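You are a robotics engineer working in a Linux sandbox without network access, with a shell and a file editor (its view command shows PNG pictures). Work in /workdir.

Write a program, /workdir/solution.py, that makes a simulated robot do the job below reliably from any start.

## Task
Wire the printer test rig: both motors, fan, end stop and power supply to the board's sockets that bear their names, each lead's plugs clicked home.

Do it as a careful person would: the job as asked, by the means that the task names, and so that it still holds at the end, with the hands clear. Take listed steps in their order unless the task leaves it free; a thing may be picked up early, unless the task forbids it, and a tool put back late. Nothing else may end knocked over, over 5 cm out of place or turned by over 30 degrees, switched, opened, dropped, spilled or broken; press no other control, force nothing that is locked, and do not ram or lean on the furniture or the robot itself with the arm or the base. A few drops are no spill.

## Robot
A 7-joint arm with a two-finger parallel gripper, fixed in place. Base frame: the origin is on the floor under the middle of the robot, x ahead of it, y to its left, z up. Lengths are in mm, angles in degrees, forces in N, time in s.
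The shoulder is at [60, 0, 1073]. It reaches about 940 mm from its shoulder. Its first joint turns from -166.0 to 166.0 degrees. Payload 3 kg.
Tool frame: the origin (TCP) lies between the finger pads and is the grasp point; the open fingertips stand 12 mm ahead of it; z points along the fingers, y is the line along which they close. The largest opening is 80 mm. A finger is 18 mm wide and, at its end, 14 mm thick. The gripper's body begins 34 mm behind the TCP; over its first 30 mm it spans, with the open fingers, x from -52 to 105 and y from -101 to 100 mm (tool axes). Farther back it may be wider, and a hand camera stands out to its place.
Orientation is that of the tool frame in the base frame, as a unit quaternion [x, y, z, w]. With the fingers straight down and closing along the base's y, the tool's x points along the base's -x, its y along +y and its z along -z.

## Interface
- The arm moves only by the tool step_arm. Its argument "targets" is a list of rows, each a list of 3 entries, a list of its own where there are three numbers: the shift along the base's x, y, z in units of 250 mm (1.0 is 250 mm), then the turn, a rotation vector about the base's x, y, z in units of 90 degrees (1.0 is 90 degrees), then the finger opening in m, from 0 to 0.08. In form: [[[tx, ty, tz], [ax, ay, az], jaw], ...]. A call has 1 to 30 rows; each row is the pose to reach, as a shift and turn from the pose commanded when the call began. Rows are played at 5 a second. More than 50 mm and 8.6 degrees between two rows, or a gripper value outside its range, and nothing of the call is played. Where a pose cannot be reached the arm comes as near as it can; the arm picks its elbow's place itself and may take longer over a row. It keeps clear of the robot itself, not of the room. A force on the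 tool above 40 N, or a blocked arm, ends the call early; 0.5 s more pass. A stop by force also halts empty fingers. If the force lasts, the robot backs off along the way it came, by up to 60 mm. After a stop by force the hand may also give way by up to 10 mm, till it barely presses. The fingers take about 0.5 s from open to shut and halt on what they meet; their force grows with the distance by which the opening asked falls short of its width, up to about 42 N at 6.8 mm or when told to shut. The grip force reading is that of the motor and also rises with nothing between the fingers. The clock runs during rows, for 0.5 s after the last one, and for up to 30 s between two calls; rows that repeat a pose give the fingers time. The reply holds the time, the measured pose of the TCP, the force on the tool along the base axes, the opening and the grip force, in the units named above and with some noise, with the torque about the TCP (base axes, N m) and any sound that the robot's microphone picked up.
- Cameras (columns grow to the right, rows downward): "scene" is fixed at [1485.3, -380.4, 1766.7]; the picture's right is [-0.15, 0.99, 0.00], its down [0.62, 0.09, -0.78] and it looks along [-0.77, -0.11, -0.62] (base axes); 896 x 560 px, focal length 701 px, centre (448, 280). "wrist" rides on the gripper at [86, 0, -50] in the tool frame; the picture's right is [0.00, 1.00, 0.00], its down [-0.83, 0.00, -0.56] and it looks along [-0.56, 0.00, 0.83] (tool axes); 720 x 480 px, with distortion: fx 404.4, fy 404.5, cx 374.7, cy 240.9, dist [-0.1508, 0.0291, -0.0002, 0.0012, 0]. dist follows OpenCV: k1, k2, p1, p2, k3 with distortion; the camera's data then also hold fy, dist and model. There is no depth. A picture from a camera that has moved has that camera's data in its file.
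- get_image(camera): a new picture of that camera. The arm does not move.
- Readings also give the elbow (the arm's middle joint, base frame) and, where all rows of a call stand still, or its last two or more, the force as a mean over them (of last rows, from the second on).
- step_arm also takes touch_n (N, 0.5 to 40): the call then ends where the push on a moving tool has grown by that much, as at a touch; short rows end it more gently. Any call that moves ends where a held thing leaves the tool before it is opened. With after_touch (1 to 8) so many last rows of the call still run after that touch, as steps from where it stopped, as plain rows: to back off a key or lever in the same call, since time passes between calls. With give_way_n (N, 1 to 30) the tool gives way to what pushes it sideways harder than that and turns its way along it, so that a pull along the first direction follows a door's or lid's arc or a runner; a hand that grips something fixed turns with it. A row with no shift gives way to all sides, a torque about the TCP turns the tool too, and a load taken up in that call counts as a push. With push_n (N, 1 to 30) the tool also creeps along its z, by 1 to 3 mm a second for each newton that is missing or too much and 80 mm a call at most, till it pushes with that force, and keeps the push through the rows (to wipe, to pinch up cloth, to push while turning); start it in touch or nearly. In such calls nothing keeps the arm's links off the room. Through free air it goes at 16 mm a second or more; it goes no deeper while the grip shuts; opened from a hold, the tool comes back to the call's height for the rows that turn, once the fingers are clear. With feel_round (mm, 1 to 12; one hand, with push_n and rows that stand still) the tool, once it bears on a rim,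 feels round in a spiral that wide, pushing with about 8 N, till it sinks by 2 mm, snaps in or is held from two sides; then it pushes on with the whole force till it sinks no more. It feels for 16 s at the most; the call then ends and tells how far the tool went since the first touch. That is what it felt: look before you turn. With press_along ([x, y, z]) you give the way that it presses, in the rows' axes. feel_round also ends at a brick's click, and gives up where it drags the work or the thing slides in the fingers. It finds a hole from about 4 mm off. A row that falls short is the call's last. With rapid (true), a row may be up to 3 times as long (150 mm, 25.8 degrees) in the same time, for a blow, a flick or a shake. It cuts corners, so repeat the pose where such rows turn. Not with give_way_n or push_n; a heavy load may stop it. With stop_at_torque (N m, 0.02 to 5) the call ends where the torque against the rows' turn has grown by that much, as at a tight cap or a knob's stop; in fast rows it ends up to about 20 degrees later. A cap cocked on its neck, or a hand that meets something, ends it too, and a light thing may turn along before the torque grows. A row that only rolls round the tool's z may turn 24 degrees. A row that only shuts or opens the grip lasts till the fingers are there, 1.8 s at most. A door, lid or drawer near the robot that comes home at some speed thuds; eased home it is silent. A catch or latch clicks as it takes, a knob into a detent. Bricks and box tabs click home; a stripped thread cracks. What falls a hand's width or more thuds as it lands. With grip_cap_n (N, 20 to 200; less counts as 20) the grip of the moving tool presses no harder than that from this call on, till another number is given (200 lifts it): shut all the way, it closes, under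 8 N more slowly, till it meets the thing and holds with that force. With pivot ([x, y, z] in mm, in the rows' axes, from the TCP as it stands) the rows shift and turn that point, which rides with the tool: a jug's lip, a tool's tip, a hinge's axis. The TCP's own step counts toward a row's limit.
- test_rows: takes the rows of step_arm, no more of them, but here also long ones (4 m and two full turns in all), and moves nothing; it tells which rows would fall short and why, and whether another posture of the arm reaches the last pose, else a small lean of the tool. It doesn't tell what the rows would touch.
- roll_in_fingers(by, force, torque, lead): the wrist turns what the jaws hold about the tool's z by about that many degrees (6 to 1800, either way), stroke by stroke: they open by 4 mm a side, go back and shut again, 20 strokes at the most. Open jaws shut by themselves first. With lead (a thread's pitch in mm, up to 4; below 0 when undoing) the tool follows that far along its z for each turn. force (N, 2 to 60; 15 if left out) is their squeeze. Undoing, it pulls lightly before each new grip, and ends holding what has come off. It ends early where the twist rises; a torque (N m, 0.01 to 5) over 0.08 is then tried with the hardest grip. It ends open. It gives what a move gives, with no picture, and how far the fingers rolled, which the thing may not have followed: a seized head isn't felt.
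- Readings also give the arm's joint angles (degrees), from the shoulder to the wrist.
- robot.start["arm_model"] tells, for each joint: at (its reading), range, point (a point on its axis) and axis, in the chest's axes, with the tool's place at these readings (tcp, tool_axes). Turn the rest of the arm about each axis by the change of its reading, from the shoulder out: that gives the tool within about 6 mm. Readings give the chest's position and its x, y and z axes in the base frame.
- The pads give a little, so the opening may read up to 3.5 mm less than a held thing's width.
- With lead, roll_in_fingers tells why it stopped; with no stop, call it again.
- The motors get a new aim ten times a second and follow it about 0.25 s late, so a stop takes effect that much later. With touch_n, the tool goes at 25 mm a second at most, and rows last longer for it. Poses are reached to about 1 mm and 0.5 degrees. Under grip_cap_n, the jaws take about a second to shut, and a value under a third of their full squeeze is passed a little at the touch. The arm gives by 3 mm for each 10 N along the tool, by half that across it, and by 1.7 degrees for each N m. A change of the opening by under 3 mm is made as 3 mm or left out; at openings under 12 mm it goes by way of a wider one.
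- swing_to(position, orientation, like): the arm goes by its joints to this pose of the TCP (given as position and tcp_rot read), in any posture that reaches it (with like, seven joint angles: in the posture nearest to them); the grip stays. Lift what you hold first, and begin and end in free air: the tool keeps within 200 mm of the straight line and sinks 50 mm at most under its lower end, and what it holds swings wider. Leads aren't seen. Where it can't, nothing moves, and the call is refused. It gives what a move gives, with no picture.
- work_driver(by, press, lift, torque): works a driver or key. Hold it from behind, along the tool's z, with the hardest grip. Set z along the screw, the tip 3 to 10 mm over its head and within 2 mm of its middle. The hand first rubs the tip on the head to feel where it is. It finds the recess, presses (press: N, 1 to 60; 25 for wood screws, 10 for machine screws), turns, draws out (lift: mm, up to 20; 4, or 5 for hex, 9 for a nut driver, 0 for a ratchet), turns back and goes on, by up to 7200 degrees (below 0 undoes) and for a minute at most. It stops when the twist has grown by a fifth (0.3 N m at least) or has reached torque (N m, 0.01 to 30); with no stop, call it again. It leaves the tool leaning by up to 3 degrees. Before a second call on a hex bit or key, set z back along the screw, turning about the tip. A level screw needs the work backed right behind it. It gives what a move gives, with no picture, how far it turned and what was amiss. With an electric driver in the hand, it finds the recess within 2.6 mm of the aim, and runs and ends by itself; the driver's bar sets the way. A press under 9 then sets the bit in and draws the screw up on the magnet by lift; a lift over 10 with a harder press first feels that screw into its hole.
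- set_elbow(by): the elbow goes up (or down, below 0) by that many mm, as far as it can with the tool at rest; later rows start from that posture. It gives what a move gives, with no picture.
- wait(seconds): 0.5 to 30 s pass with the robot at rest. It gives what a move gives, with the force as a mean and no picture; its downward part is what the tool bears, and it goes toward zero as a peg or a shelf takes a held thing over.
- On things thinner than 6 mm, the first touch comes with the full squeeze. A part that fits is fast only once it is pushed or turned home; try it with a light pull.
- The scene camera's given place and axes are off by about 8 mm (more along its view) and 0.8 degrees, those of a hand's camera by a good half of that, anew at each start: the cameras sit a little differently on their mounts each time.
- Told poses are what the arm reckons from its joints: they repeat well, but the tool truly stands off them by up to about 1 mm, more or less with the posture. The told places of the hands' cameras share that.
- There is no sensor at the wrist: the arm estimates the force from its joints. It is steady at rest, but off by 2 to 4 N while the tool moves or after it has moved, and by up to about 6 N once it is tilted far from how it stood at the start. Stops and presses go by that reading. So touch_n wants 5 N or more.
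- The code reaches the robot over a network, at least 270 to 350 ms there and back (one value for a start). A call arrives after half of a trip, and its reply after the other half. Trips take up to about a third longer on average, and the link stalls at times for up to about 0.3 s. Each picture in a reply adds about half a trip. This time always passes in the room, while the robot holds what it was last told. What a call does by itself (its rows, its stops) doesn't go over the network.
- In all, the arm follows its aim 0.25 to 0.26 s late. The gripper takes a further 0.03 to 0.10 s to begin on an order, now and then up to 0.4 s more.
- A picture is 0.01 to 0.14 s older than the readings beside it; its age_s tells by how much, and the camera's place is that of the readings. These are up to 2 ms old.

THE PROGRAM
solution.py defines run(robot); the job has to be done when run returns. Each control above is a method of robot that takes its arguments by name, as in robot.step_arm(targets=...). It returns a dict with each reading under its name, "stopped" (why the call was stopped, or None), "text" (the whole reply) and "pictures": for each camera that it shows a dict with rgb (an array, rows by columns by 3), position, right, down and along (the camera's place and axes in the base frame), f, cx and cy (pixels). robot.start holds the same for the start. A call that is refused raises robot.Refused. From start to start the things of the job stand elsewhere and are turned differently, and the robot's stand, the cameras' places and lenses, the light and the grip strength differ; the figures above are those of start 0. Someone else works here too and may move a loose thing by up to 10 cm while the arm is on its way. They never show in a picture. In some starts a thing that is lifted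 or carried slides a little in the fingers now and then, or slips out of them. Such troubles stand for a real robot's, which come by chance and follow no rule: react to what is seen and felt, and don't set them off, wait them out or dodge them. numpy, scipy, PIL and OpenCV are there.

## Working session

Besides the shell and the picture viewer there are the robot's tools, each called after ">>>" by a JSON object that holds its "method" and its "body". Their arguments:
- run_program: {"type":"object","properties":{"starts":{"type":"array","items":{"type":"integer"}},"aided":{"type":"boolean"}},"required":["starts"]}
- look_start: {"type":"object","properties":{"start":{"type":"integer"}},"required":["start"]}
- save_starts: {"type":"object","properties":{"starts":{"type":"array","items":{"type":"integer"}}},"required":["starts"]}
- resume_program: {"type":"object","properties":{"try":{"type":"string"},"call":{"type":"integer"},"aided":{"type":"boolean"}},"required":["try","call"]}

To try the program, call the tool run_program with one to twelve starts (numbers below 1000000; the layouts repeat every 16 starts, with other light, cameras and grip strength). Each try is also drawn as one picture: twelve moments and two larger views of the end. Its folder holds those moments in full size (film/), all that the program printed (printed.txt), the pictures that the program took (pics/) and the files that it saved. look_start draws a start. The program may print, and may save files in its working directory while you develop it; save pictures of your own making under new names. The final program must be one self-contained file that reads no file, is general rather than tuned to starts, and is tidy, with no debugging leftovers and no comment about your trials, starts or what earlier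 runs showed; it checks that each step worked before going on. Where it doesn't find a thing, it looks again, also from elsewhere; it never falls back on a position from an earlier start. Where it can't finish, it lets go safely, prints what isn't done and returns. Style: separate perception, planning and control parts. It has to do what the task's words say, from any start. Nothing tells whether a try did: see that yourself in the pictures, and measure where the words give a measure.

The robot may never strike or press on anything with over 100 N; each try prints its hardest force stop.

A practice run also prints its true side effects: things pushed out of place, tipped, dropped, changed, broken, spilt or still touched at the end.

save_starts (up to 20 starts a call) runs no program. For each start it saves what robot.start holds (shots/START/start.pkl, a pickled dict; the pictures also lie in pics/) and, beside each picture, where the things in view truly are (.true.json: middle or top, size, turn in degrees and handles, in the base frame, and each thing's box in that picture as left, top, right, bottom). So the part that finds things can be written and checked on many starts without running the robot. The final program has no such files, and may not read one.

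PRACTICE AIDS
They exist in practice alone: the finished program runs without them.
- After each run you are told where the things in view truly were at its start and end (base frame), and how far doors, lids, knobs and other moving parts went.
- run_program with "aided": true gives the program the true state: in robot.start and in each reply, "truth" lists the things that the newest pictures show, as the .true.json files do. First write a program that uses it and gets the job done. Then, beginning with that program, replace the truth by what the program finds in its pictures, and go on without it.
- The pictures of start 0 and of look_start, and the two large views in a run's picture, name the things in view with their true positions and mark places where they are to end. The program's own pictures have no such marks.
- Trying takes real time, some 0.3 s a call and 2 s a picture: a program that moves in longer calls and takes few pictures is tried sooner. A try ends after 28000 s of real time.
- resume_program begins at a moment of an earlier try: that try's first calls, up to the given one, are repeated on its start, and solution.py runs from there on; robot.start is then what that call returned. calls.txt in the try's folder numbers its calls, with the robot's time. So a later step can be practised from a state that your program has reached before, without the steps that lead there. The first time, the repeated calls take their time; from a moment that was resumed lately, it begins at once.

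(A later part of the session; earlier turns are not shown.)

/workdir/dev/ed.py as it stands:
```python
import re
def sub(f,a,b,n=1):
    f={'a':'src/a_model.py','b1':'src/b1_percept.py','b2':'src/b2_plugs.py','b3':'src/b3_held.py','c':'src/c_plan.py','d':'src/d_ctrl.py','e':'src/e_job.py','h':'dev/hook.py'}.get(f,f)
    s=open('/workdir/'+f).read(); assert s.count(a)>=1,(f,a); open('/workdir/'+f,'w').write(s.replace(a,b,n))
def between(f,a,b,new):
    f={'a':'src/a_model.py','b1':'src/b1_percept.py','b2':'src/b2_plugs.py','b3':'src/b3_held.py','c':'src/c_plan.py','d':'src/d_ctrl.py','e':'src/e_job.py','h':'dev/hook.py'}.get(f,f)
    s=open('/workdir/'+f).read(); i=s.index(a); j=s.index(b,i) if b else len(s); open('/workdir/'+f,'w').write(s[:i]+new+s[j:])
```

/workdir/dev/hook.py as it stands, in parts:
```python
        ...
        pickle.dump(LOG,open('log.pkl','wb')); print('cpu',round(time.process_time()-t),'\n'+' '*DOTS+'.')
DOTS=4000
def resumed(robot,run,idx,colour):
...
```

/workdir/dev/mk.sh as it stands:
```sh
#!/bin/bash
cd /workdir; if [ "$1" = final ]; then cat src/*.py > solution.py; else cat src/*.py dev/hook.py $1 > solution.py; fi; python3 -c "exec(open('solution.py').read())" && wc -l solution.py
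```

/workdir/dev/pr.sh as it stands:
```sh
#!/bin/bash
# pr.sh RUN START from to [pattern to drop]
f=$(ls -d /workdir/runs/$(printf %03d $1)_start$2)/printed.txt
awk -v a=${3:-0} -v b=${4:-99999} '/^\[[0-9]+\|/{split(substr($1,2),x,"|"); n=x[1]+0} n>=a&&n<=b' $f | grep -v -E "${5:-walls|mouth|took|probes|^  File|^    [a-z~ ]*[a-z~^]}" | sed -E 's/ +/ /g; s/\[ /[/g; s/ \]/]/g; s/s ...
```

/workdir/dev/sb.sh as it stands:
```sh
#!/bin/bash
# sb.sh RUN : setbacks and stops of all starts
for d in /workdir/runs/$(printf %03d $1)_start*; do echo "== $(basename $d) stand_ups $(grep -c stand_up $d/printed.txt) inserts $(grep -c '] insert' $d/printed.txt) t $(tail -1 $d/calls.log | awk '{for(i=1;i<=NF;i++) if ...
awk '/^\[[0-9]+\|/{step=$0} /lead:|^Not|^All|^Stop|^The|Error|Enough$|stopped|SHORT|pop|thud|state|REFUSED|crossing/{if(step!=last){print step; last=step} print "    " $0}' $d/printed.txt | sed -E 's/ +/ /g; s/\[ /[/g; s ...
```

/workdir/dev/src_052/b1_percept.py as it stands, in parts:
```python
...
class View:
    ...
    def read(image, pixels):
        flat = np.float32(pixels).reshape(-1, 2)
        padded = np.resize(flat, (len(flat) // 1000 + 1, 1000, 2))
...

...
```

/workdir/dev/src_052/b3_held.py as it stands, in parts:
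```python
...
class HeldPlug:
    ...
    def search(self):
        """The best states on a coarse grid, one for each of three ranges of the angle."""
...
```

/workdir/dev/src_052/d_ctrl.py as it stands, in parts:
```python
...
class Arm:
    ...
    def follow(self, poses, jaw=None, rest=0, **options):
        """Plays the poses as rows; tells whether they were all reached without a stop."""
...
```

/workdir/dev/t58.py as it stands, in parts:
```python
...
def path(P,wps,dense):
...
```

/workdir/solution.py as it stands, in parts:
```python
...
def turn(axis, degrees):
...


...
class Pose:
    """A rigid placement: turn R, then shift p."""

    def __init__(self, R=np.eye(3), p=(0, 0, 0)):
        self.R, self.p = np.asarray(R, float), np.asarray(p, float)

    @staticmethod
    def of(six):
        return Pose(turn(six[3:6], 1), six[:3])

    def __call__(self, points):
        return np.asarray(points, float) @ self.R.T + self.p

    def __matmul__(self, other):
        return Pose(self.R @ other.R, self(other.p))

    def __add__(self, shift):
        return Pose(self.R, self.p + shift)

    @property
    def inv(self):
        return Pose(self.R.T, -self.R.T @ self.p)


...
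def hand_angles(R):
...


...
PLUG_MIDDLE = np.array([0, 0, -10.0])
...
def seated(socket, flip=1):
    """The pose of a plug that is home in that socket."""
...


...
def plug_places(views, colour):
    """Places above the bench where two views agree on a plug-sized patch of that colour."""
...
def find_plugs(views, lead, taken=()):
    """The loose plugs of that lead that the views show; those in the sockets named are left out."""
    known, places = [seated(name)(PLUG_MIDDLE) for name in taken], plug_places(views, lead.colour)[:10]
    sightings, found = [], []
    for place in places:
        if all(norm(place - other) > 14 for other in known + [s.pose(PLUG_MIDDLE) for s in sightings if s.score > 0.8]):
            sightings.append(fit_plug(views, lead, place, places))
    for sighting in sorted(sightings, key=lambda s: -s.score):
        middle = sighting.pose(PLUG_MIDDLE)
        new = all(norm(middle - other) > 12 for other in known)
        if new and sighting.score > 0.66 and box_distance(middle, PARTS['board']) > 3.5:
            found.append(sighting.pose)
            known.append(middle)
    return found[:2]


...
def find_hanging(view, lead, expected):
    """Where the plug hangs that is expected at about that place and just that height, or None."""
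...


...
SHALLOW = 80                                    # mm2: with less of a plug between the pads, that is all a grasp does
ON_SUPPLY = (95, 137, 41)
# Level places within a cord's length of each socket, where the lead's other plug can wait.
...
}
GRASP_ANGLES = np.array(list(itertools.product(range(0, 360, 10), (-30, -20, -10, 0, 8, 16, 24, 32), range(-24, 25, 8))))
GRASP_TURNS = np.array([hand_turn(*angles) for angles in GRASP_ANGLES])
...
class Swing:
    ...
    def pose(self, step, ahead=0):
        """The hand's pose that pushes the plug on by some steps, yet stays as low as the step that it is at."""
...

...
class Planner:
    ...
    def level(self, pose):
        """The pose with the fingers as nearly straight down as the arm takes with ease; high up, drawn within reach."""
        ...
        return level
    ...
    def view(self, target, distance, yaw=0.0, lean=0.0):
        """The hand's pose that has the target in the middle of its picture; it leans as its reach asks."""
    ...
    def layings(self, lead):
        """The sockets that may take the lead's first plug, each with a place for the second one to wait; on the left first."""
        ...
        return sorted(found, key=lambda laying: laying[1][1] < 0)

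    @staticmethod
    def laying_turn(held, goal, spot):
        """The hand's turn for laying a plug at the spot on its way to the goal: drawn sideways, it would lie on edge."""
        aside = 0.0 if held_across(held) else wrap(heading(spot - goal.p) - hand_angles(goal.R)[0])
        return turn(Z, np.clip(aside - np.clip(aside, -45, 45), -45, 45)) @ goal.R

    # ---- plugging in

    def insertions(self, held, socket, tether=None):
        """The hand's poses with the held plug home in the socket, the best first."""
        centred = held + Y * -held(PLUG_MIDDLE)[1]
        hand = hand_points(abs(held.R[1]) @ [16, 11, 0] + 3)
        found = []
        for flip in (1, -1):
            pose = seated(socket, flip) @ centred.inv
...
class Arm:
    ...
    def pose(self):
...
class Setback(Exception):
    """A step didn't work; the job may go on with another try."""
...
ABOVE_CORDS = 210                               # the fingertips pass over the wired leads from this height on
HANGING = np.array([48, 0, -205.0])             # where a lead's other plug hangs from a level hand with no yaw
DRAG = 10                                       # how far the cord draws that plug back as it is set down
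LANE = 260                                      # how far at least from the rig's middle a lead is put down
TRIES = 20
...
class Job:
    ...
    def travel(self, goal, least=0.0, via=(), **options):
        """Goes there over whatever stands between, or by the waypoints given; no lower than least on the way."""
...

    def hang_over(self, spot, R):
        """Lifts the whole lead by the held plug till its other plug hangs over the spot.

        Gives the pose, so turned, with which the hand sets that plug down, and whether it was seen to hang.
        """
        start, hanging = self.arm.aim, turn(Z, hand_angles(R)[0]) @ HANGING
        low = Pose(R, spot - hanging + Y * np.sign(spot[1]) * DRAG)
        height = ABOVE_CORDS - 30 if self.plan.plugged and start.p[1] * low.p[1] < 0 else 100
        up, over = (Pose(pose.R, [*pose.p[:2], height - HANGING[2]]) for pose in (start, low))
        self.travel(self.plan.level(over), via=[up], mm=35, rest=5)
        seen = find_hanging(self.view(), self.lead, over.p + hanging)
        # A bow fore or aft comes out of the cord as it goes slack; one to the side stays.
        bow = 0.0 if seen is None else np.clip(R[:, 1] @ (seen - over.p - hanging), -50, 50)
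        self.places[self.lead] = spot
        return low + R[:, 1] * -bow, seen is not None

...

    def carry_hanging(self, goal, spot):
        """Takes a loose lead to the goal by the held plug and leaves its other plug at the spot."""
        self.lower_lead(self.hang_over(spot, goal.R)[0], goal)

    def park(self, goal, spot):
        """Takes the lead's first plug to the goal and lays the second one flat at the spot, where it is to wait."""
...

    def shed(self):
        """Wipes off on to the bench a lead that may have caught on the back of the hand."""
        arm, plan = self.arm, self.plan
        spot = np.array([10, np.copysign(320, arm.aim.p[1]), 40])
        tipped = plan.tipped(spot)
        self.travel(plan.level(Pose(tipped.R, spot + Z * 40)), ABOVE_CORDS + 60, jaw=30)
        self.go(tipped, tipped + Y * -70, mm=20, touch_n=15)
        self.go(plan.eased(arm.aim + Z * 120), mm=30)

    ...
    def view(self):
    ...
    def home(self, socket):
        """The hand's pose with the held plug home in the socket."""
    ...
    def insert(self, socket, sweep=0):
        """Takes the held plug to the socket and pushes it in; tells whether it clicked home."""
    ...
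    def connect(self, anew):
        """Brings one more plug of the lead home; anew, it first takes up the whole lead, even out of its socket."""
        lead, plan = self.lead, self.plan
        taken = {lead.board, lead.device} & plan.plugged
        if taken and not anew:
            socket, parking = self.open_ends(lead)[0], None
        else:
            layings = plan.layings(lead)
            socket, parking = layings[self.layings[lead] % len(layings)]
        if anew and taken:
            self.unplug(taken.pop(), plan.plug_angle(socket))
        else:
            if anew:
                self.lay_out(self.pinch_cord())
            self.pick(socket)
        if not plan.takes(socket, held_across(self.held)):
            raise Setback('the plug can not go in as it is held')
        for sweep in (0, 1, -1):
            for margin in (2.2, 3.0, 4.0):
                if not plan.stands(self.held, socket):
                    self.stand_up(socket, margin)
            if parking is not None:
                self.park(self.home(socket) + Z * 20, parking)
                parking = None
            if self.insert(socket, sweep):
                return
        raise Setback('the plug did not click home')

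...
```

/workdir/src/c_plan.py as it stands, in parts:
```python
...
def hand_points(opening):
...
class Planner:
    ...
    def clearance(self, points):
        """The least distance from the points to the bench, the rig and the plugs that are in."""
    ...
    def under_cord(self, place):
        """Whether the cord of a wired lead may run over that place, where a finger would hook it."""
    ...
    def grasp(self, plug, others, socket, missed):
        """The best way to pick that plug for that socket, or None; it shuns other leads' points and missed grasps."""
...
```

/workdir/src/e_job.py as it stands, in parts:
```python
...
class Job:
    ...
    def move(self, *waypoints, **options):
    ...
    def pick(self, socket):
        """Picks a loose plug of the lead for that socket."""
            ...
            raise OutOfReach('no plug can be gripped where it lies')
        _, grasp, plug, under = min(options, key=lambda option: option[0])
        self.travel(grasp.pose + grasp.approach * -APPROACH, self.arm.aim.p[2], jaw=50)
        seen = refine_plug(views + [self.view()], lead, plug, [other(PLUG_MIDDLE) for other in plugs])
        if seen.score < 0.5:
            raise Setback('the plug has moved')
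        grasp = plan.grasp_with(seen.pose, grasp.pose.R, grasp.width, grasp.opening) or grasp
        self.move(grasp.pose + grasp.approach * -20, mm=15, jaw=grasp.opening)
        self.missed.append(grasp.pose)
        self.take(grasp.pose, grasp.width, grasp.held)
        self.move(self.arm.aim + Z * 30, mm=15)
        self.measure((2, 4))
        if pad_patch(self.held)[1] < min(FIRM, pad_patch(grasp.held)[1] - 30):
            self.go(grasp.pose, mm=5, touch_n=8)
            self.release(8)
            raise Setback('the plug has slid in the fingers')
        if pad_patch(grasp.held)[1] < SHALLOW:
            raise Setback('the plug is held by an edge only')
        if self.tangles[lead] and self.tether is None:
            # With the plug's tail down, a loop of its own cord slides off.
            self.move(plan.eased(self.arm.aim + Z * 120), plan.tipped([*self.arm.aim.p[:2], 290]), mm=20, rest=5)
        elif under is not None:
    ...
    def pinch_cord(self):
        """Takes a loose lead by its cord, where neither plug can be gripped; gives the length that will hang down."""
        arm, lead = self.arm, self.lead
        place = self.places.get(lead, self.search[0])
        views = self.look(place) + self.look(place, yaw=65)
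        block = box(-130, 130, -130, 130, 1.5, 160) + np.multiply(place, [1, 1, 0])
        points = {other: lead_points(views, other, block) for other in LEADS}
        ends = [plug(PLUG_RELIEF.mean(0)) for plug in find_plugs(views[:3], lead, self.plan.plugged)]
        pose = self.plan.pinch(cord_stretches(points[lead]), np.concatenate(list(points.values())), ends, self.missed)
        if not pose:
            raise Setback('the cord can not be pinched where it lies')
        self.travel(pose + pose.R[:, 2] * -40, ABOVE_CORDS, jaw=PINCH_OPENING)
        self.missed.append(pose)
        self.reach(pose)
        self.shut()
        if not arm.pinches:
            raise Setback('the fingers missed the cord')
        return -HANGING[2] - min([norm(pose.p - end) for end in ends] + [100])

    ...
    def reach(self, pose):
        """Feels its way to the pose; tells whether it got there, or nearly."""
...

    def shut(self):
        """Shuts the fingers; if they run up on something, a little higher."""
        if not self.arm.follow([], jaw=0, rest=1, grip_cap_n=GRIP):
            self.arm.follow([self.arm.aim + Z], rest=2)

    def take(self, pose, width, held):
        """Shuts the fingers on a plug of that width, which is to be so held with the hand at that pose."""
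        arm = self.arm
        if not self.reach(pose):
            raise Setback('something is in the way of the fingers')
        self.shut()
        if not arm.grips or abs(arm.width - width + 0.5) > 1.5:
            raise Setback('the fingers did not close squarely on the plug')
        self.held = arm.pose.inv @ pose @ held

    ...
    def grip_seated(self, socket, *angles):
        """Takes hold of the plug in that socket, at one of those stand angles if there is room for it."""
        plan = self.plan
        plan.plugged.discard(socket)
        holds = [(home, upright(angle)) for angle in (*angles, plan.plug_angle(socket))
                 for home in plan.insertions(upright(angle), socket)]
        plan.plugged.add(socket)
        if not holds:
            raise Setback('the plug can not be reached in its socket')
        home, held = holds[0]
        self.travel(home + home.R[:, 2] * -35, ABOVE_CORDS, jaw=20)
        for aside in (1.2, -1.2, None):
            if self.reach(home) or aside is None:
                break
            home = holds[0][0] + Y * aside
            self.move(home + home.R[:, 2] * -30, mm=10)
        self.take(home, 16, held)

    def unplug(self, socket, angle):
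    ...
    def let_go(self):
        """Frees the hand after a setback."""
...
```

View /workdir/v/a.png

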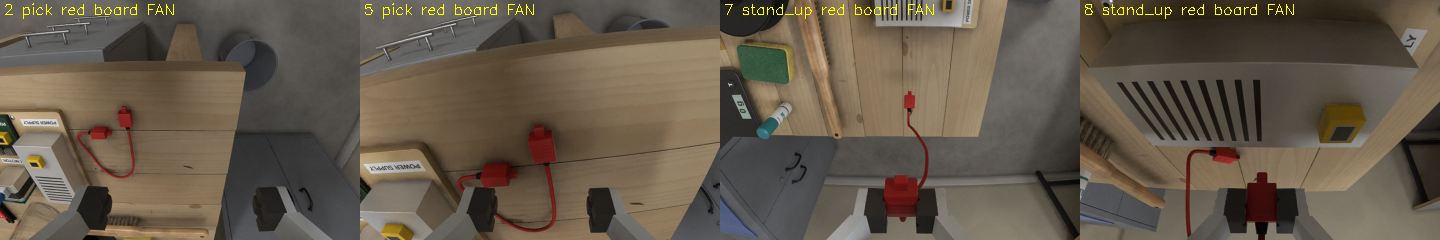

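```bash
cd /workdir/dev; cat > t60.py <<'EOF'
import glob,re,sys,collections
D=collections.defaultdict(list)
for d in sorted(glob.glob('/workdir/runs/0[4-9][0-9]_start*')):
    if not int(sys.argv[1])<=int(d.split('/')[-1][:3])<=int(sys.argv[2]): continue
    try: T=open(d+'/printed.txt').read().split('\n')
    except: continue
    hang=None; ins=None; want=None
    for l in T:
        m=re.search(r'hanging \[(.*)\]',l)
        if m: hang=m[1].split()[:2]
        m=re.match(r'\[(\d+)\|\d+\] (\w+) (\w+) ?(.*)',l)
        if m and m[2]=='insert': ins=(m[3],m[4],hang)
        if m and m[2]=='pick': want=ins if ins and ins[0]==m[3] and ins[2] else None; ins=None; hang=None
        m=re.match(r'\s+#\d+ plug \[(.*?)\] dir (\S+) dip (\S+) roll (\S+)',l)
        if m and want:
            D[want[:2]].append(d.split('start')[-1]+':'+','.join(f'{float(x):.0f}' for x in m[1].split())+('e' if int(m[4])>45 else '')+('^' if abs(int(m[3]))>25 else '')+(f'({float(want[2][0]):.0f},{float(want[2][1]):.0f})' if len(sys.argv)>3 and want[0] in sys.argv[3] else '')); want=None
for k,v in D.items(): print(k,*v)
EOF
python3 t60.py 50 53 red
```

```text
('green', 'board Y MOTOR') 81:72,143,47 84:92,132,47 87:99,131,47 90:89,139,46 112:93,123,46 82:90,139,46 83:152,140,16^ 85:79,184,26^ 86:82,146,47 88:90,141,46 89:101,126,47 91:104,136,47 128:91,121,46 129:83,142,47 130:85,135,48 131:97,136,46 132:86,142,46 133:78,182,31^ 134:91,131,47 135:91,137,47
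('blue', 'X MOTOR') 81:93,116,49e 84:112,114,49e 87:114,118,49e 90:112,120,48e 112:105,120,49e 82:98,121,49e 83:94,123,49e 85:73,180,10^ 86:93,120,49e 88:97,122,48e 89:88,120,49e 91:97,120,48e 128:96,116,49e 129:92,124,49e 130:94,117,50e 131:90,118,49e 132:88,179,38e 133:95,124,49e 134:94,124,48e 135:96,116,48e
('red', 'board FAN') 81:74,98,48(5,28) 84:77,147,49(9,31) 87:42,178,34^(35,8) 90:34,152,47(34,4) 112:68,120,48(11,31) 82:37,140,48(29,-15) 83:71,112,47(-1,35) 85:68,120,47(8,30) 86:72,120,50e(24,0) 88:67,113,47(7,29) 89:66,115,48(12,31) 91:75,101,48(-4,34) 128:19,1,29(0,0) 128:51,-43,20e(0,0) 129:66,88,23^(-5,31) 130:78,126,47(4,9) 131:68,117,47(-13,34) 132:78,119,49(-4,30) 133:77,115,47(-5,31) 134:66,119,47(12,-17) 135:82,137,46(-0,27) 128:71,83,18(12,-3)
('white', 'board END STOP') 81:51,-196,7 84:72,-195,8 87:36,-182,10 90:59,-197,13e^ 112:55,-198,8 82:40,-187,8 83:50,-196,7 85:49,-198,6 86:65,-197,8 88:55,-196,13e^ 89:60,-196,14e^ 91:68,-201,8 128:47,-210,10^ 129:47,-202,10 130:41,-183,9 131:48,-199,9 132:47,-201,9 133:45,-198,7 134:50,-200,8 135:55,-182,11e
('yellow', 'board POWER') 81:72,210,5 81:65,134,53e^ 84:43,181,14^ 84:107,184,7 84:11,210,7 87:10,191,9 90:35,193,10^ 112:52,200,10^ 82:43,205,9 83:41,204,9 85:28,193,10 86:15,203,9 88:28,191,11^ 89:17,194,10 91:44,205,9 128:56,203,11^ 129:51,234,5 130:72,204,11 131:75,200,11^ 132:62,199,11^ 133:72,199,11^ 134:67,206,9 135:56,207,10
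('green', 'Y MOTOR') 83:82,-169,15
('blue', 'board X MOTOR') 85:67,-204,11 128:-9,-184,10e 128:28,-192,10^ 128:-1,-182,6 128:23,-185,8 128:22,-209,8 131:19,-80,23e 131:-33,-98,16 135:38,-211,8
('red', 'FAN') 128:76,-184,7(10,-34) 129:55,-185,9e(-1,36) 128:70,-206,10e(-11,-4)
```

```bash
cd /workdir/dev && cat > /tmp/w.py <<'EOF'
import sys; sys.path.insert(0,'/workdir/dev')
from ed import *
between('e','    def carry_hanging(self, goal, spot):','    def shed(self):','')
between('e','    def hang_over(self, spot, R):','    def shed(self):','''    def carry_hanging(self, goal, spot, doubts=False):
        """Lifts the whole lead by the held plug, lays its other plug down at the spot and goes on to the goal.

        With doubts, it goes on only if that plug is seen to hang free.
        """
        start, hanging = self.arm.aim, turn(Z, hand_angles(goal.R)[0]) @ HANGING
        low = Pose(goal.R, spot - hanging)
        height = ABOVE_CORDS - 30 if self.plan.plugged and start.p[1] * low.p[1] < 0 else 100
        up, over = (Pose(pose.R, [*pose.p[:2], height - HANGING[2]]) for pose in (start, low))
        self.travel(self.plan.level(over), via=[up], mm=35, rest=5)
        seen = find_hanging(self.view(), self.lead, over.p + hanging)
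        if seen is not None:
            # A bow fore or aft comes out of the cord as it goes slack; one to the side stays.
            sideways = goal.R[:, 1]
            low = low + sideways * np.clip(sideways @ (over.p + hanging - seen), -50, 50)
        elif doubts:
            self.tangles[self.lead] += 1
            raise Setback('its other plug does not hang free')
        toppling = [low + shift for shift in TOPPLE]
        way = goal.p - toppling[-1].p
        arc = [toppling[-1] + way * [np.sin(a), np.sin(a), 1 - np.cos(a)] for a in np.linspace(0, np.pi / 2, 11)[1:-1]]
        self.travel(goal, via=toppling + arc, mm=25)
        self.places[self.lead] = spot

''')
sub('e',"""                self.park(self.home(socket) + Z * 20, parking)
""","""                self.carry_hanging(self.home(socket) + Z * 20, parking, doubts=self.tangles[lead] < 2)
                self.layings[lead] += 1
""")
sub('e',"""DRAG = 10                                       # how far the cord draws that plug back as it is set down
""","""# From where that plug would be level with the ground: the hand's way that tips it over on to its broad side.
TOPPLE = np.array([(0, 0, 50), (0, 0, 22), (-10, 0, 10), (-22, 0, -2), (-36, 0, -20), (-48, 0, -45)], float)
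""")
between('c','    @staticmethod\n    def laying_turn','    # ---- plugging in','')
between('c','ON_SUPPLY = (','GRASP_ANGLES =','''ON_SUPPLY = (105, 141, 41)
# Level places within a cord's length of each socket, where the lead's other plug can wait.
PARKING = {
    'board Y MOTOR': [ON_SUPPLY], 'Y MOTOR': [(70, -205, 0)],
    'board FAN': [(98, 146, 41)], 'FAN': [(75, -230, 0)],
    'board POWER': [(70, 225, 0), ON_SUPPLY], 'POWER SUPPLY': [(65, 235, 0)],
    'board X MOTOR': [(85, -230, 0), (30, -230, 0)], 'X MOTOR': [ON_SUPPLY],
    'board END STOP': [(80, -218, 0), (30, -212, 0)], 'END STOP': [(60, -250, 0)],
}
''')
sub('b2',"""    known, places = [seated(name)(PLUG_MIDDLE) for name in taken], plug_places(views, lead.colour)[:10]
""","""    known, places = [seated(name)([0, 0, z]) for name in taken for z in (-10, -18)], plug_places(views, lead.colour)[:10]
""")
EOF
python3 /tmp/w.py; cd ..; dev/mk.sh; grep -n 'DRAG\|laying_turn\|hang_over\|lower_lead' solution.py; sed -i 's/^DOTS=4000/DOTS=1700/' dev/hook.py; dev/mk.sh
```

```text
2086 solution.py
2086 solution.py
```

>>> {"method": "run_program", "body": {"starts": [136,137,138,139], "aided": true}}

```text
start 136: the program ran to its end; ended at 965 s after 507 calls; force stops 0; side effects: none; picture: runs/054_start136/film.png
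truly, at the start (base frame, mm): green motor lead middle [737.0, 262.0, 883.0]; green plug middle [664.0, 238.0, 885.0], turned -54.0 degrees; green plug middle [692.0, 199.0, 885.0], turned -54.0 degrees; red fan lead middle [653.0, 131.0, 883.0]; red plug middle [587.0, 169.0, 885.0], turned -102.0 degrees; red plug middle [577.0, 122.0, 885.0], turned -102.0 degrees; yellow power lead middle [637.0, -337.0, 883.0]; yellow plug middle [562.0, -318.0, 885.0], turned -87.0 degrees; yellow plug middle [565.0, -366.0, 885.0], turned -87.0 degrees; white switch lead middle [591.0, -422.0, 883.0]; white plug middle [515.0, -415.0, 885.0], turned -77.0 degrees; white plug middle [526.0, -462.0, 885.0], turned -77.0 degrees; blue motor lead middle [638.0, -550.0, 883.0]; blue plug middle [570.0, -515.0, 885.0], turned -99.0 degrees; blue plug middle [563.0, -563.0, 885.0], turned -99.0 degrees
truly, at the end (base frame, mm): green motor lead middle [631.0, -112.0, 943.0]; green plug middle [645.0, -143.0, 950.0], turned -90.0 degrees; green plug middle [564.0, -73.0, 915.0], turned -91.0 degrees; red fan lead middle [618.0, -144.0, 953.0]; red plug middle [626.0, -209.0, 914.0], turned -90.0 degrees; red plug middle [564.0, -105.0, 915.0], turned -92.0 degrees; yellow power lead middle [554.0, -7.0, 975.0]; yellow plug middle [564.0, -39.0, 915.0], turned -90.0 degrees; yellow plug middle [582.0, 28.0, 940.0], turned 90.0 degrees; white switch lead middle [606.0, -193.0, 959.0]; white plug middle [565.0, -138.0, 915.0], turned -90.0 degrees; white plug middle [564.0, -233.0, 914.0], turned -90.0 degrees; blue motor lead middle [614.0, -125.0, 957.0]; blue plug middle [646.0, -63.0, 950.0], turned -91.0 degrees; blue plug middle [564.0, -172.0, 915.0], turned 90.0 degrees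; frame corner screw middle [770.0, -228.0, 902.0], turned to 0.0 degrees (shut 0.0, open 1440.0)
truly, parts that move: frame corner screw turns from 0 (shut) to 1440 (open) degrees: 0 at the start, 0 to 0 on the way, 0 at the end
 sc 0.90 err [ 1.4 -1.3 -0.3] 107
   grasp [-68.5  -0.    0. ] [ 70.6 189.9  21.7] open 31 w 16.0 cost 2.0 others 0
   took w 15.2 f 23.1 off [ 0.5 -0.7  0.3]
   #95 held [3.4 7.7] 53 sc 0.70 w 15 exp [3.2 8.5] 53 true [3.1 8.3] [128, 52]
[473|902] stand_up yellow POWER SUPPLY
   wall ([56.0, 164.0, 41.0], 37, 6.0, 10)
   swing 2/4/13/23 4/6/15/23 7/5/13/23 10/4/11/24
   #96 held [-0.9 11.2] 20 sc 0.80@20 0.78@21 w 15 exp [-0.2  8.5] 15 true [-0.2 10.8] [19, 23]
[483|922] insert yellow POWER SUPPLY
   #97 held [-1.1 11.4] 20 sc 0.73 w 15 exp [-0.9 11.2] 20 true [-0.7 10.7] [19, 19]
   mouth [0.6 0.5 0. ]
   probes [6.0, 7.1, 7.2] -> [0. 0.] hand [ 0.1 19.7  0.1]
   push 5.7/9 4.7/10 3.8/14 3.2/10 0.0/9 0.0/9 True grip 23.1
[499|956] check yellow 
All ten plugs have clicked home.
cpu 82 
                                                                                                                                                                                                                                                                                                                                                                                                                                                                                                                                                                                                                                                                                                                                                                                                                                                                                                                                                                                                                                                                                                                                                                                                                                                                                                                                                                                                                         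                                                                                                                                                                                                                                                                                                                                           .

start 137: the program ran to its end; ended at 1123 s after 616 calls; force stops 0; side effects: none; picture: runs/054_start137/film.png
truly, at the start (base frame, mm): green motor lead middle [709.0, 219.0, 883.0]; green plug middle [633.0, 229.0, 885.0], turned -80.0 degrees; green plug middle [642.0, 182.0, 885.0], turned -80.0 degrees; red fan lead middle [626.0, 108.0, 883.0]; red plug middle [570.0, 160.0, 885.0], turned -115.0 degrees; red plug middle [550.0, 116.0, 885.0], turned -115.0 degrees; yellow power lead middle [603.0, -334.0, 883.0]; yellow plug middle [526.0, -332.0, 885.0], turned -74.0 degrees; yellow plug middle [539.0, -378.0, 885.0], turned -74.0 degrees; white switch lead middle [696.0, -405.0, 883.0]; white plug middle [620.0, -392.0, 885.0], turned -82.0 degrees; white plug middle [627.0, -440.0, 885.0], turned -82.0 degrees; blue motor lead middle [725.0, -535.0, 883.0]; blue plug middle [659.0, -497.0, 885.0], turned -102.0 degrees; blue plug middle [649.0, -544.0, 885.0], turned -102.0 degrees
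truly, at the end (base frame, mm): green motor lead middle [632.0, -113.0, 945.0]; green plug middle [647.0, -143.0, 950.0], turned -90.0 degrees; green plug middle [563.0, -73.0, 915.0], turned -91.0 degrees; red fan lead middle [617.0, -142.0, 952.0]; red plug middle [627.0, -209.0, 914.0], turned -89.0 degrees; red plug middle [563.0, -104.0, 915.0], turned -92.0 degrees; yellow power lead middle [554.0, -6.0, 973.0]; yellow plug middle [562.0, -39.0, 915.0], turned -90.0 degrees; yellow plug middle [583.0, 28.0, 940.0], turned 90.0 degrees; white switch lead middle [599.0, -196.0, 960.0]; white plug middle [562.0, -138.0, 915.0], turned -90.0 degrees; white plug middle [563.0, -233.0, 914.0], turned -90.0 degrees; blue motor lead middle [610.0, -123.0, 960.0]; blue plug middle [646.0, -64.0, 950.0], turned -90.0 degrees; blue plug middle [563.0, -172.0, 915.0], turned 91.0 degrees; frame corner screw middle [770.0, -228.0, 902.0], turned to 0.0 degrees (shut 0.0, open 1440.0)
truly, parts that move: frame corner screw turns from 0 (shut) to 1440 (open) degrees: 0 at the start, 0 to 0 on the way, 0 at the end
-0.4 -0.8] 124
   grasp [-69.6  -0.    0. ] [ 80.7 200.7  18.2] open 28 w 16.0 cost 1.5 others 7
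   took w 15.3 f 34.4 off [ 0.6 -0.5  0.7]
   #112 held [3.8 7.3] 60 sc 0.69 w 15 exp [3.4 8.3] 63 true [2.7 7.1] [119, 61]
[581|1057] stand_up yellow POWER SUPPLY
   wall ([56.0, 164.0, 41.0], 40, 6.0, 12)
   swing 2/4/8/34 2/7/15/34 3/9/17/34 9/4/10/21 12/2/7/21
   #113 held [-1.3 11.5] 24 sc 0.75@24 0.75@24 w 15 exp [-0.3  8.3] 15 true [-0.7 11.1] [20, 22]
[592|1080] insert yellow POWER SUPPLY
   #114 held [-1.  11.4] 24 sc 0.82 w 15 exp [-1.3 11.5] 24 true [-1.9 11.8] [22, 26]
   mouth [0.7 0.3 0. ]
   probes [5.3, 5.4, 6.2] -> [ 1. -0.] hand [-0.1 23.6 -0. ]
   push 5.2/6 3.9/10 3.0/14 2.7/12 0.0/8 -0.5/12 True grip 34.0
[608|1113] check yellow 
All ten plugs have clicked home.
cpu 110 
                                                                                                                                                                                                                                                                                                                                                                                                                                                                                                                                                                                                                                                                                                                                                                                                                                                                                                                                                                                                                                                                                                                                                                                                                                                                                                                                                                                                                                                                                                                                                                                                                                                                                                                                                                   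 .

start 138: the program ran to its end; ended at 1109 s after 587 calls; force stops 1, the hardest at 40 N; side effects: none; picture: runs/054_start138/film.png
truly, at the start (base frame, mm): green motor lead middle [788.0, 383.0, 883.0]; green plug middle [728.0, 431.0, 885.0], turned -111.0 degrees; green plug middle [711.0, 387.0, 885.0], turned -111.0 degrees; red fan lead middle [684.0, 357.0, 883.0]; red plug middle [613.0, 390.0, 885.0], turned -91.0 degrees; red plug middle [612.0, 342.0, 885.0], turned -91.0 degrees; yellow power lead middle [838.0, -138.0, 883.0]; yellow plug middle [763.0, -118.0, 885.0], turned -86.0 degrees; yellow plug middle [767.0, -165.0, 885.0], turned -86.0 degrees; white switch lead middle [734.0, -273.0, 883.0]; white plug middle [683.0, -212.0, 885.0], turned -125.0 degrees; white plug middle [662.0, -255.0, 885.0], turned -124.0 degrees; blue motor lead middle [801.0, -321.0, 883.0]; blue plug middle [726.0, -329.0, 886.0], turned -65.0 degrees; blue plug middle [744.0, -374.0, 885.0], turned -62.0 degrees
truly, at the end (base frame, mm): green motor lead middle [733.0, 91.0, 944.0]; green plug middle [747.0, 57.0, 950.0], turned -90.0 degrees; green plug middle [663.0, 128.0, 915.0], turned -90.0 degrees; red fan lead middle [710.0, 42.0, 938.0]; red plug middle [664.0, 96.0, 915.0], turned -89.0 degrees; red plug middle [725.0, -9.0, 914.0], turned 90.0 degrees; yellow power lead middle [650.0, 194.0, 971.0]; yellow plug middle [662.0, 161.0, 915.0], turned -90.0 degrees; yellow plug middle [682.0, 228.0, 940.0], turned 90.0 degrees; white switch lead middle [696.0, 5.0, 969.0]; white plug middle [665.0, 63.0, 916.0], turned -90.0 degrees; white plug middle [661.0, -33.0, 914.0], turned -90.0 degrees; blue motor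 lead middle [713.0, 79.0, 958.0]; blue plug middle [746.0, 137.0, 950.0], turned -91.0 degrees; blue plug middle [663.0, 28.0, 915.0], turned 89.0 degrees; frame corner screw middle [870.0, -28.0, 902.0], turned to 0.0 degrees (shut 0.0, open 1440.0)
truly, parts that move: frame corner screw turns from 0 (shut) to 1440 (open) degrees: 0 at the start, 0 to 0 on the way, 0 at the end
0 err [-0.2 -1.2 -0.5] 126
   grasp [-69.9  -0.    0. ] [ 84.3 201.8  17.6] open 29 w 16.0 cost 1.5 others 4
   took w 15.2 f 29.0 off [ 0.6 -0.7 -1.1]
   #120 held [5.  5.1] 63 sc 0.54 w 15 exp [3.6 6.6] 64 true [4.7 5.6] [119, 61]
[552|1047] stand_up yellow POWER SUPPLY
   wall ([56.0, 164.0, 41.0], 39, 6.0, 11)
   swing 2/4/9/29 4/5/12/29 6/6/11/29 9/5/10/29 11/4/9/28
   #121 held [2.1 7.7] 30 sc 0.79@30 0.78@30 w 15 exp [1.9 6.1] 23 true [1.3 7.6] [28, 30]
[563|1068] insert yellow POWER SUPPLY
   #122 held [2.3 7.5] 30 sc 0.72 w 15 exp [2.1 7.7] 30 true [-0.2  8.7] [30, 30]
   mouth [0.3 0.5 0. ]
   probes [6.9, 7.1, 5.6] -> [-2.  0.] hand [ 0.1 29.8 -0.3]
   push 5.6/9 5.2/11 4.0/12 3.6/13 1.1/9 0.1/9 True grip 28.9
[579|1101] check yellow 
All ten plugs have clicked home.
cpu 130 
                                                                                                                                                                                                                                                                                                                                                                                                                                                                                                                                                                                                                                                                                                                                                                                                                                                                                                                                                                                                                                                                                                                                                                                                                                                               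                                                                                                                                                                                                                                                                                                                                                                                                                                                                                                     .

start 139: the program ran to its end; ended at 972 s after 524 calls; force stops 0; side effects: none; picture: runs/054_start139/film.png
truly, at the start (base frame, mm): green motor lead middle [764.0, 354.0, 883.0]; green plug middle [704.0, 402.0, 885.0], turned -111.0 degrees; green plug middle [687.0, 358.0, 885.0], turned -111.0 degrees; red fan lead middle [697.0, 300.0, 883.0]; red plug middle [622.0, 314.0, 885.0], turned -82.0 degrees; red plug middle [629.0, 266.0, 885.0], turned -82.0 degrees; yellow power lead middle [681.0, -181.0, 883.0]; yellow plug middle [607.0, -160.0, 885.0], turned -88.0 degrees; yellow plug middle [609.0, -208.0, 885.0], turned -88.0 degrees; white switch lead middle [693.0, -256.0, 883.0]; white plug middle [617.0, -267.0, 885.0], turned -63.0 degrees; white plug middle [639.0, -310.0, 885.0], turned -63.0 degrees; blue motor lead middle [759.0, -401.0, 883.0]; blue plug middle [694.0, -361.0, 885.0], turned -104.0 degrees; blue plug middle [683.0, -407.0, 885.0], turned -104.0 degrees
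truly, at the end (base frame, mm): green motor lead middle [682.0, 44.0, 947.0]; green plug middle [697.0, 7.0, 950.0], turned -90.0 degrees; green plug middle [613.0, 78.0, 915.0], turned -90.0 degrees; red fan lead middle [668.0, 6.0, 951.0]; red plug middle [677.0, -59.0, 914.0], turned -89.0 degrees; red plug middle [613.0, 46.0, 915.0], turned -92.0 degrees; yellow power lead middle [661.0, 143.0, 978.0]; yellow plug middle [631.0, 178.0, 940.0], turned -90.0 degrees; yellow plug middle [615.0, 111.0, 915.0], turned -90.0 degrees; white switch lead middle [650.0, -42.0, 966.0]; white plug middle [612.0, 12.0, 915.0], turned -90.0 degrees; white plug middle [614.0, -83.0, 914.0], turned -90.0 degrees; blue motor lead middle [667.0, 31.0, 963.0]; blue plug middle [613.0, -22.0, 915.0], turned -89.0 degrees; blue plug middle [696.0, 86.0, 950.0], turned -91.0 degrees; frame corner screw middle [820.0, -78.0, 902.0], turned to 0.0 degrees (shut 0.0, open 1440.0)
truly, parts that move: frame corner screw turns from 0 (shut) to 1440 (open) degrees: 0 at the start, 0 to 0 on the way, 0 at the end
obes [5.3, 6.4, 6.1] -> [0. 0.] hand [ 0.1 21.   0.2]
   push 4.9/3 4.6/10 4.5/12 3.3/13 2.6/12 -0.1/10 -0.1/12 True grip 25.9
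[485|905] pick yellow POWER SUPPLY
   #98 plug [ 56.5 195.1  14.9] dir 123 dip 46 roll 12 sc 0.92 err [-1.5 -0.9 -1.8] 8
   grasp [-77.5 -10.   -8. ] [ 58.8 192.5  23.2] open 31 w 16.0 cost 1.8 others 0
   took w 15.6 f 27.2 off [0.5 0.6 0. ]
   #100 held [2.8 7.6] 31 sc 0.74 w 16 exp [1.  8.9] 31 true [1.2 6.5] [31, 129]
[498|926] insert yellow POWER SUPPLY
   #101 held [2.5 7.8] 31 sc 0.72 w 16 exp [2.8 7.6] 31 true [-0.8  7.3] [32, 30]
   mouth [-0.6  0.8  0. ]
   probes [5.3, 6.2, 5.7] -> [0. 0.] hand [-0.3 31.3  0.3]
   push 5.8/5 5.7/10 5.5/13 5.0/13 2.9/13 2.6/11 -1.0/8 -1.0/9 True grip 26.4
[516|963] check yellow 
All ten plugs have clicked home.
cpu 84 
                                                                                                                                                                                                                                                                                                                                                                                                                                                                                                                                                                                                                                                                                                                                                                                                                                                                                                                                                                                                                                                                                                                                                                                                                                                                                                                                                                                                                                                                                                                                                                                                                                                                                                                                                                    .
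```

```bash
cd /workdir; sed -i 's/^DOTS=1700/DOTS=4000/' dev/hook.py; cp -r src dev/src_054; cd dev; python3 t60.py 54 54 red,blue,green; cd ..; dev/sb.sh 54 12 | grep -v -E 'check|All ten'
```

```text
('green', 'board Y MOTOR') 136:95,133,48(-0,-2) 137:100,130,47(2,-2) 138:96,132,48(2,0) 139:95,132,47(-1,-4)
('blue', 'X MOTOR') 136:116,114,49e(2,-1) 137:118,115,49e(2,3) 138:114,117,49e(-2,8) 139:104,140,49e(-11,30)
('red', 'board FAN') 136:82,135,49(-6,30) 137:81,134,49(-9,34) 138:54,106,53e(-7,-21) 139:81,135,49(-8,32)
('white', 'board END STOP') 136:49,-195,8 137:54,-196,9 137:1,-195,8 138:47,-199,13e^ 139:53,-208,8
('yellow', 'board POWER') 136:69,192,12^ 137:80,203,10^ 138:83,204,10^ 139:56,195,15^
== 054_start136 stand_ups 11 inserts 10 t 964.1
== 054_start137 stand_ups 18 inserts 11 t 1122.4
[420|762] stand_up white END STOP
 [430] [-1.4 -118.2 64.1] F [0.5 0.5 1.3] w 0.0 26.4 STOP3 the held thing left the t
 end stop lead: STOP3 the held thing left the t
[434|786] pick white END STOP
 end stop lead: no plug can be gripped where it lies
[444|806] unplug white board END STOP
 [449] [-3.5 -33.1 67.7] F [1.9 2.6 -0.6] w 15.3 34.7 pop
== 054_start138 stand_ups 10 inserts 10 t 1108.6
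[198|370] pick red board FAN
 [214] [-41.4 248.2 24.2] F [0. 1. 1.4] w 28.1 0.1 STOP5 the force on the tool cha
 fan lead: something is in the way of the fingers
[218|410] pick red board FAN
 [228] [-47.4 248.1 24.5] F [-0.7 -0.3 4.] w 28.9 0.1 STOP5 the force on the tool cha
 fan lead: something is in the way of the fingers
[232|437] pick red board FAN
 [242] [-49.4 267.1 23.3] F [-0.6 0.4 3.1] w 28.9 0.0 STOP5 the force on the tool cha
 fan lead: something is in the way of the fingers
[246|465] pinch_cord red 
 [261] [-18.3 280. 12.3] F [-1.9 -2.6 8.4] w 6.5 0.1 STOP1 the force on the tool pas
[270|521] pick red board FAN
== 054_start139 stand_ups 11 inserts 10 t 971.3
[122|224] stand_up blue X MOTOR
 [129] [56.5 170.6 51.6] F [1. -0.7 -0.1] w 0.0 30.8 STOP3 the held thing left the t
 X motor lead: STOP3 the held thing left the t
```

```bash
cd /workdir; dev/pr.sh 54 138 198 290 | grep -v -E '^ (swing|wall|push)'| cut -c1-110; grep -E '^(213|214|215) ' runs/054_start138/calls.log | cut -c1-260; grep -A2 'pick blue board' runs/054_start136/printed.txt | cut -c1-100
```

```text
[198|370] pick red board FAN
 #42 none; truth [array([-48.8, 266.2, 5.3]), array([-47.8, 247.1, 5.3])]
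 #45 plug [-48.8 266.1 6.1] dir -156 dip -3 roll 0 sc 0.90 err [-0. -0.2 0.9] 3
 #45 plug [-47.9 247.5 6.1] dir -174 dip -2 roll 1 sc 0.90 err [-0.1 0.4 0.8] 2
 grasp [23.7 -10. 0.] [-44.7 267.9 14.3] open 28 w 16.0 cost 9.8 others 767
 grasp [5.9 -10. 0.] [-43.4 247.9 14.3] open 28 w 16.0 cost 9.8 others 766
 [214] [-41.4 248.2 24.2] F [0. 1. 1.4] w 28.1 0.1 STOP5 the force on the tool cha
fan lead: something is in the way of the fingers
[218|410] pick red board FAN
 #49 plug [-49.4 266.3 5.8] dir -156 dip 1 roll 2 sc 0.90 err [-0.6 0. 0.5] 1
 #49 plug [-47.8 247.6 5.6] dir -174 dip 1 roll 3 sc 0.88 err [0. 0.5 0.3] 1
 grasp [24.1 -0. 0.] [-46.6 267.5 13.] open 29 w 16.0 cost 9.5 others 822
 grasp [5.9 8. 0.] [-46. 247.8 14.1] open 29 w 16.0 cost 11.2 others 871
 [228] [-47.4 248.1 24.5] F [-0.7 -0.3 4.] w 28.9 0.1 STOP5 the force on the tool cha
fan lead: something is in the way of the fingers
[232|437] pick red board FAN
 #53 plug [-50. 267. 5.4] dir -156 dip 1 roll 2 sc 0.90 err [-0.2 -0.2 0.1] 1
 #53 plug [-47.8 247.6 5.4] dir -174 dip 1 roll 3 sc 0.88 err [-0. 0.6 0.2] 1
 grasp [24.3 -0. 0.] [-47.3 268.2 13.] open 29 w 16.0 cost 9.5 others 848
 grasp [26.1 -0. 0.] [-44.8 248. 13.] open 35 w 16.0 cost 12.3 others 879
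 [242] [-49.4 267.1 23.3] F [-0.6 0.4 3.1] w 28.9 0.0 STOP5 the force on the tool cha
fan lead: something is in the way of the fingers
[246|465] pinch_cord red 
 #60 plug [-50.3 266.9 5.6] dir -156 dip 1 roll 3 sc 0.90 err [-0.4 -0.4 0.4] 1
 #60 plug [-47.7 247.6 5.6] dir -174 dip 1 roll 3 sc 0.89 err [-1. 0.5 0.4] 1
 pinch 79 81528 (array([-18.7, 279.8, 12.]), array([16.8, -0. , 0.]))
 [261] [-18.3 280. 12.3] F [-1.9 -2.6 8.4] w 6.5 0.1 STOP1 the force on the tool pas
[262|498] lay_out red 
[270|521] pick red board FAN
 #63 plug [59.4 264.9 5.9] dir 159 dip 1 roll 6 sc 0.90 err [-0.8 0.1 0.6] 2
 #63 plug [77.3 283.6 5.6] dir -175 dip 1 roll 3 sc 0.89 err [-0.9 -0.4 0.3] 2
 grasp [-20.6 -0. 0.] [62.2 263.9 13.] open 30 w 16.0 cost 9.7 others 947
 grasp [15.3 -0. 0.] [80.3 283.9 13.] open 25 w 16.0 cost 9.5 others 924
 [280] [62.1 264.8 23.6] F [-0.3 -1.4 1.] w 30.0 0.1 STOP5 the force on the tool cha
fan lead: something is in the way of the fingers
[284|544] pick red board FAN
 #67 plug [59.6 264.9 5.8] dir 160 dip 0 roll 1 sc 0.91 err [-0.6 0. 0.6] 1
 #67 plug [78.1 284.8 5.7] dir -175 dip 1 roll 3 sc 0.90 err [-0.1 -0.3 0.5] 1
 grasp [0.2 -0. 0.] [62.4 263.9 13.] open 35 w 16.0 cost 12.3 others 945
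 grasp [15.3 -0. 0.] [81.1 285.1 13.] open 25 w 16.0 cost 8.1 others 947
 #69 held [5.1 8.8] 92 sc 0.58 w 15 exp [3.8 9.4] 89 true [3.1 9.1] [91, 89]
213 pick red board FAN 402.5 2  [-42.8 248.   34.5] [  5.9 -10.1   0.1] F [-1.1  0.1  1.6] 28.1 0.0 [ -1.  40.  39.  92. -21.  66.  37.] | 
214 pick red board FAN 404.4 7 8 [-41.4 248.2  24.2] [ 5.9 -9.9  0.4] F [0.  1.  1.4] 28.1 0.1 [ -0.  41.  38.  92. -22.  64.  37.] | stopped in row 5: the force on the tool changed by as much as was asked; the commanded pose now lies on the row's line, as far
215 None 405.4 1  [-42.  247.5  24.4] [  5.7 -10.2  -0.1] F [0.3 0.9 0.9] 28.1 0.1 [ -0.  41.  38.  92. -22.  65.  37.] | 
[156|300] pick blue board X MOTOR
   #35 plug [115.6 113.9  48.8] dir 101 dip -2 roll 83 sc 0.93 err [ 0.5 -0.7 -0.7] 27
   grasp [-78.6 -10.    0. ] [116.4 109.9  54.9] open 25 w 11.0 cost 6.1 others 139
```

```bash
cd /workdir/dev && cat > /tmp/w.py <<'EOF'
import sys; sys.path.insert(0,'/workdir/dev')
from ed import *
sub('c',"'X MOTOR': [ON_SUPPLY],","'X MOTOR': [(85, 150, 41)],")
sub('e',"""        self.missed.append(grasp.pose)
        self.take(grasp.pose, grasp.width, grasp.held)
""","""        self.missed.append(grasp.pose)
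        if not self.reach(grasp.pose):
            self.spread()
            raise Setback('something is in the way of the fingers')
        self.take(grasp.pose, grasp.width, grasp.held)
""")
sub('e',"""        if not self.reach(pose):
            raise Setback('something is in the way of the fingers')
        self.shut()
        if not arm.grips or""","""        self.shut()
        if not arm.grips or""")
sub('e',"""        for aside in (1.2, -1.2, None):
            if self.reach(home) or aside is None:
                break
            home = holds[0][0] + Y * aside
            self.move(home + home.R[:, 2] * -30, mm=10)
        self.take(home, 16, held)
""","""        for pose in (home + Y * aside for aside in (0, 1.2, -1.2)):
            self.move(pose + pose.R[:, 2] * -30, mm=10)
            if self.reach(pose):
                self.take(pose, 16, held)
                return
        raise Setback('something is in the way of the fingers')
""")
sub('e',"""        self.travel(home + home.R[:, 2] * -35, ABOVE_CORDS, jaw=20)
""","""        self.travel(home + home.R[:, 2] * -30, ABOVE_CORDS, jaw=20)
""")
sub('e','''    def shut(self):''','''    def spread(self):
        """Opens the fingers while they bear lightly on a loose thing, which draws it aside."""
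        arm = self.arm
        pressing, wider = Pose(arm.aim.R, arm.pose.p - Z * 1.5), arm.width + 36
        if self.plan.clearance(pressing(hand_points(wider))) > 2 and not self.plan.under_cord(pressing.p):
            arm.follow([pressing], rest=1)
            arm.follow([], jaw=wider, rest=2)

    def shut(self):''')
EOF
python3 /tmp/w.py; cat > x15.py <<'EOF'
def _run(robot):
    job=resumed(robot,'054_start138',45,'red'); job.places[job.lead]=np.array([-48,255,0.]); job.arm.jaw=80
    for _ in range(3):
        try: job.pick('board FAN'); break
        except Setback as s: print('lead:',s); job.let_go()
EOF
cd ..; dev/mk.sh dev/x15.py
```

```text
2100 solution.py
```

>>> {"method": "resume_program", "body": {"try": "054_start138", "call": 209, "aided": true}}

```text
start 138: the program ran to its end; ended at 478 s after 50 calls; force stops 0; side effects: none; picture: runs/055_start138/film.png
truly, at the start (base frame, mm): green motor lead middle [788.0, 383.0, 883.0]; green plug middle [728.0, 431.0, 885.0], turned -111.0 degrees; green plug middle [711.0, 387.0, 885.0], turned -111.0 degrees; red fan lead middle [684.0, 357.0, 883.0]; red plug middle [613.0, 390.0, 885.0], turned -91.0 degrees; red plug middle [612.0, 342.0, 885.0], turned -91.0 degrees; yellow power lead middle [838.0, -138.0, 883.0]; yellow plug middle [763.0, -118.0, 885.0], turned -86.0 degrees; yellow plug middle [767.0, -165.0, 885.0], turned -86.0 degrees; white switch lead middle [734.0, -273.0, 883.0]; white plug middle [683.0, -212.0, 885.0], turned -125.0 degrees; white plug middle [662.0, -255.0, 885.0], turned -124.0 degrees; blue motor lead middle [801.0, -321.0, 883.0]; blue plug middle [726.0, -329.0, 886.0], turned -65.0 degrees; blue plug middle [744.0, -374.0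, 885.0], turned -62.0 degrees
truly, at the end (base frame, mm): green motor lead middle [733.0, 91.0, 944.0]; green plug middle [747.0, 57.0, 950.0], turned -90.0 degrees; green plug middle [663.0, 128.0, 915.0], turned -90.0 degrees; red fan lead middle [685.0, 361.0, 883.0]; red plug middle [613.0, 363.0, 885.0], turned -66.0 degrees; red plug middle [614.0, 342.0, 885.0], turned -84.0 degrees; yellow power lead middle [838.0, -138.0, 883.0]; yellow plug middle [763.0, -118.0, 885.0], turned -86.0 degrees; yellow plug middle [767.0, -165.0, 885.0], turned -86.0 degrees; white switch lead middle [734.0, -273.0, 883.0]; white plug middle [683.0, -212.0, 885.0], turned -125.0 degrees; white plug middle [662.0, -255.0, 885.0], turned -124.0 degrees; blue motor lead middle [709.0, 77.0, 970.0]; blue plug middle [746.0, 137.0, 950.0], turned -90.0 degrees; blue plug middle [663.0, 30.0, 915.0], turned 90.0 degrees; wire brush middle [890.0, 340.0, 900.0], turned -87.0 degrees
truly, parts that move: frame corner screw turns from 0 (shut) to 1440 (open) degrees: 0 at the start, 0 to 0 on the way, 0 at the end
                                                                                                                                                                                                                                                                                                                                                                                                                                                                                                                                                                                                                                                                                                                                                                                                                                                                                                                                                                                                                                                                                                                                                                                                                                                                                                                           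                                                                                                                                                                                                                                                                                                                                                                                                                                                                                                                                                                                                                                                                                                                                                                                                                                                                                                                                                                                                                                                                                                                                                                                                                                                                       .
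```

```bash
cd /workdir; dev/pr.sh 55 138 0 290 | grep -v -E '^ (swing|wall|push)'| cut -c1-110
```

```text
[0|388] pick red board FAN
 #2 plug [-48.1 247.6 5.6] dir -174 dip 1 roll 4 sc 0.90 err [-0.3 0.5 0.4] 1
 #2 plug [-48.9 266.1 5.6] dir -156 dip 1 roll 1 sc 0.89 err [-0.1 -0.1 0.3] 1
 grasp [6.2 -0. 0.] [-45.1 247.9 13.] open 29 w 16.0 cost 9.6 others 862
 grasp [24.4 -0. 0.] [-46.2 267.4 13.] open 28 w 16.0 cost 9.5 others 808
 [10] [-45.3 247.3 23.3] F [-1.6 -2.3 2.4] w 28.9 0.1 STOP5 the force on the tool cha
lead: something is in the way of the fingers
[16|418] pick red board FAN
 #6 plug [-48.4 267. 5.1] dir -155 dip 1 roll 0 sc 0.90 err [0.4 -0.2 -0.1] 2
 #6 plug [-47.3 247.4 5.1] dir -174 dip 1 roll 5 sc 0.87 err [0.4 0.3 -0.2] 1
 grasp [24.5 -0. 0.] [-45.7 268.2 13.] open 28 w 16.0 cost 9.5 others 841
 grasp [26.1 -0. 0.] [-44.4 247.8 13.] open 35 w 16.0 cost 12.4 others 906
 [26] [-46.2 268.9 23.3] F [0.3 0.4 2.2] w 27.7 0.0 STOP5 the force on the tool cha
lead: something is in the way of the fingers
[32|448] pick red board FAN
 #10 plug [-48.9 267. 5.7] dir -155 dip 1 roll 2 sc 0.91 err [-0.1 -0.3 0.4] 1
 #10 plug [-47.8 247.3 5.7] dir -174 dip 1 roll 3 sc 0.87 err [-0. 0.2 0.4] 1
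 grasp [44.6 -0. 0.] [-46.2 268.2 13.] open 35 w 16.0 cost 12.3 others 848
 grasp [26. -0. 0.] [-44.8 247.7 13.] open 35 w 16.0 cost 12.3 others 906
 [42] [-44.8 246.9 23.2] F [-1.9 -0.1 3.3] w 35.0 0.1 STOP5 the force on the tool cha
lead: something is in the way of the fingers
cpu 29 
 .
```

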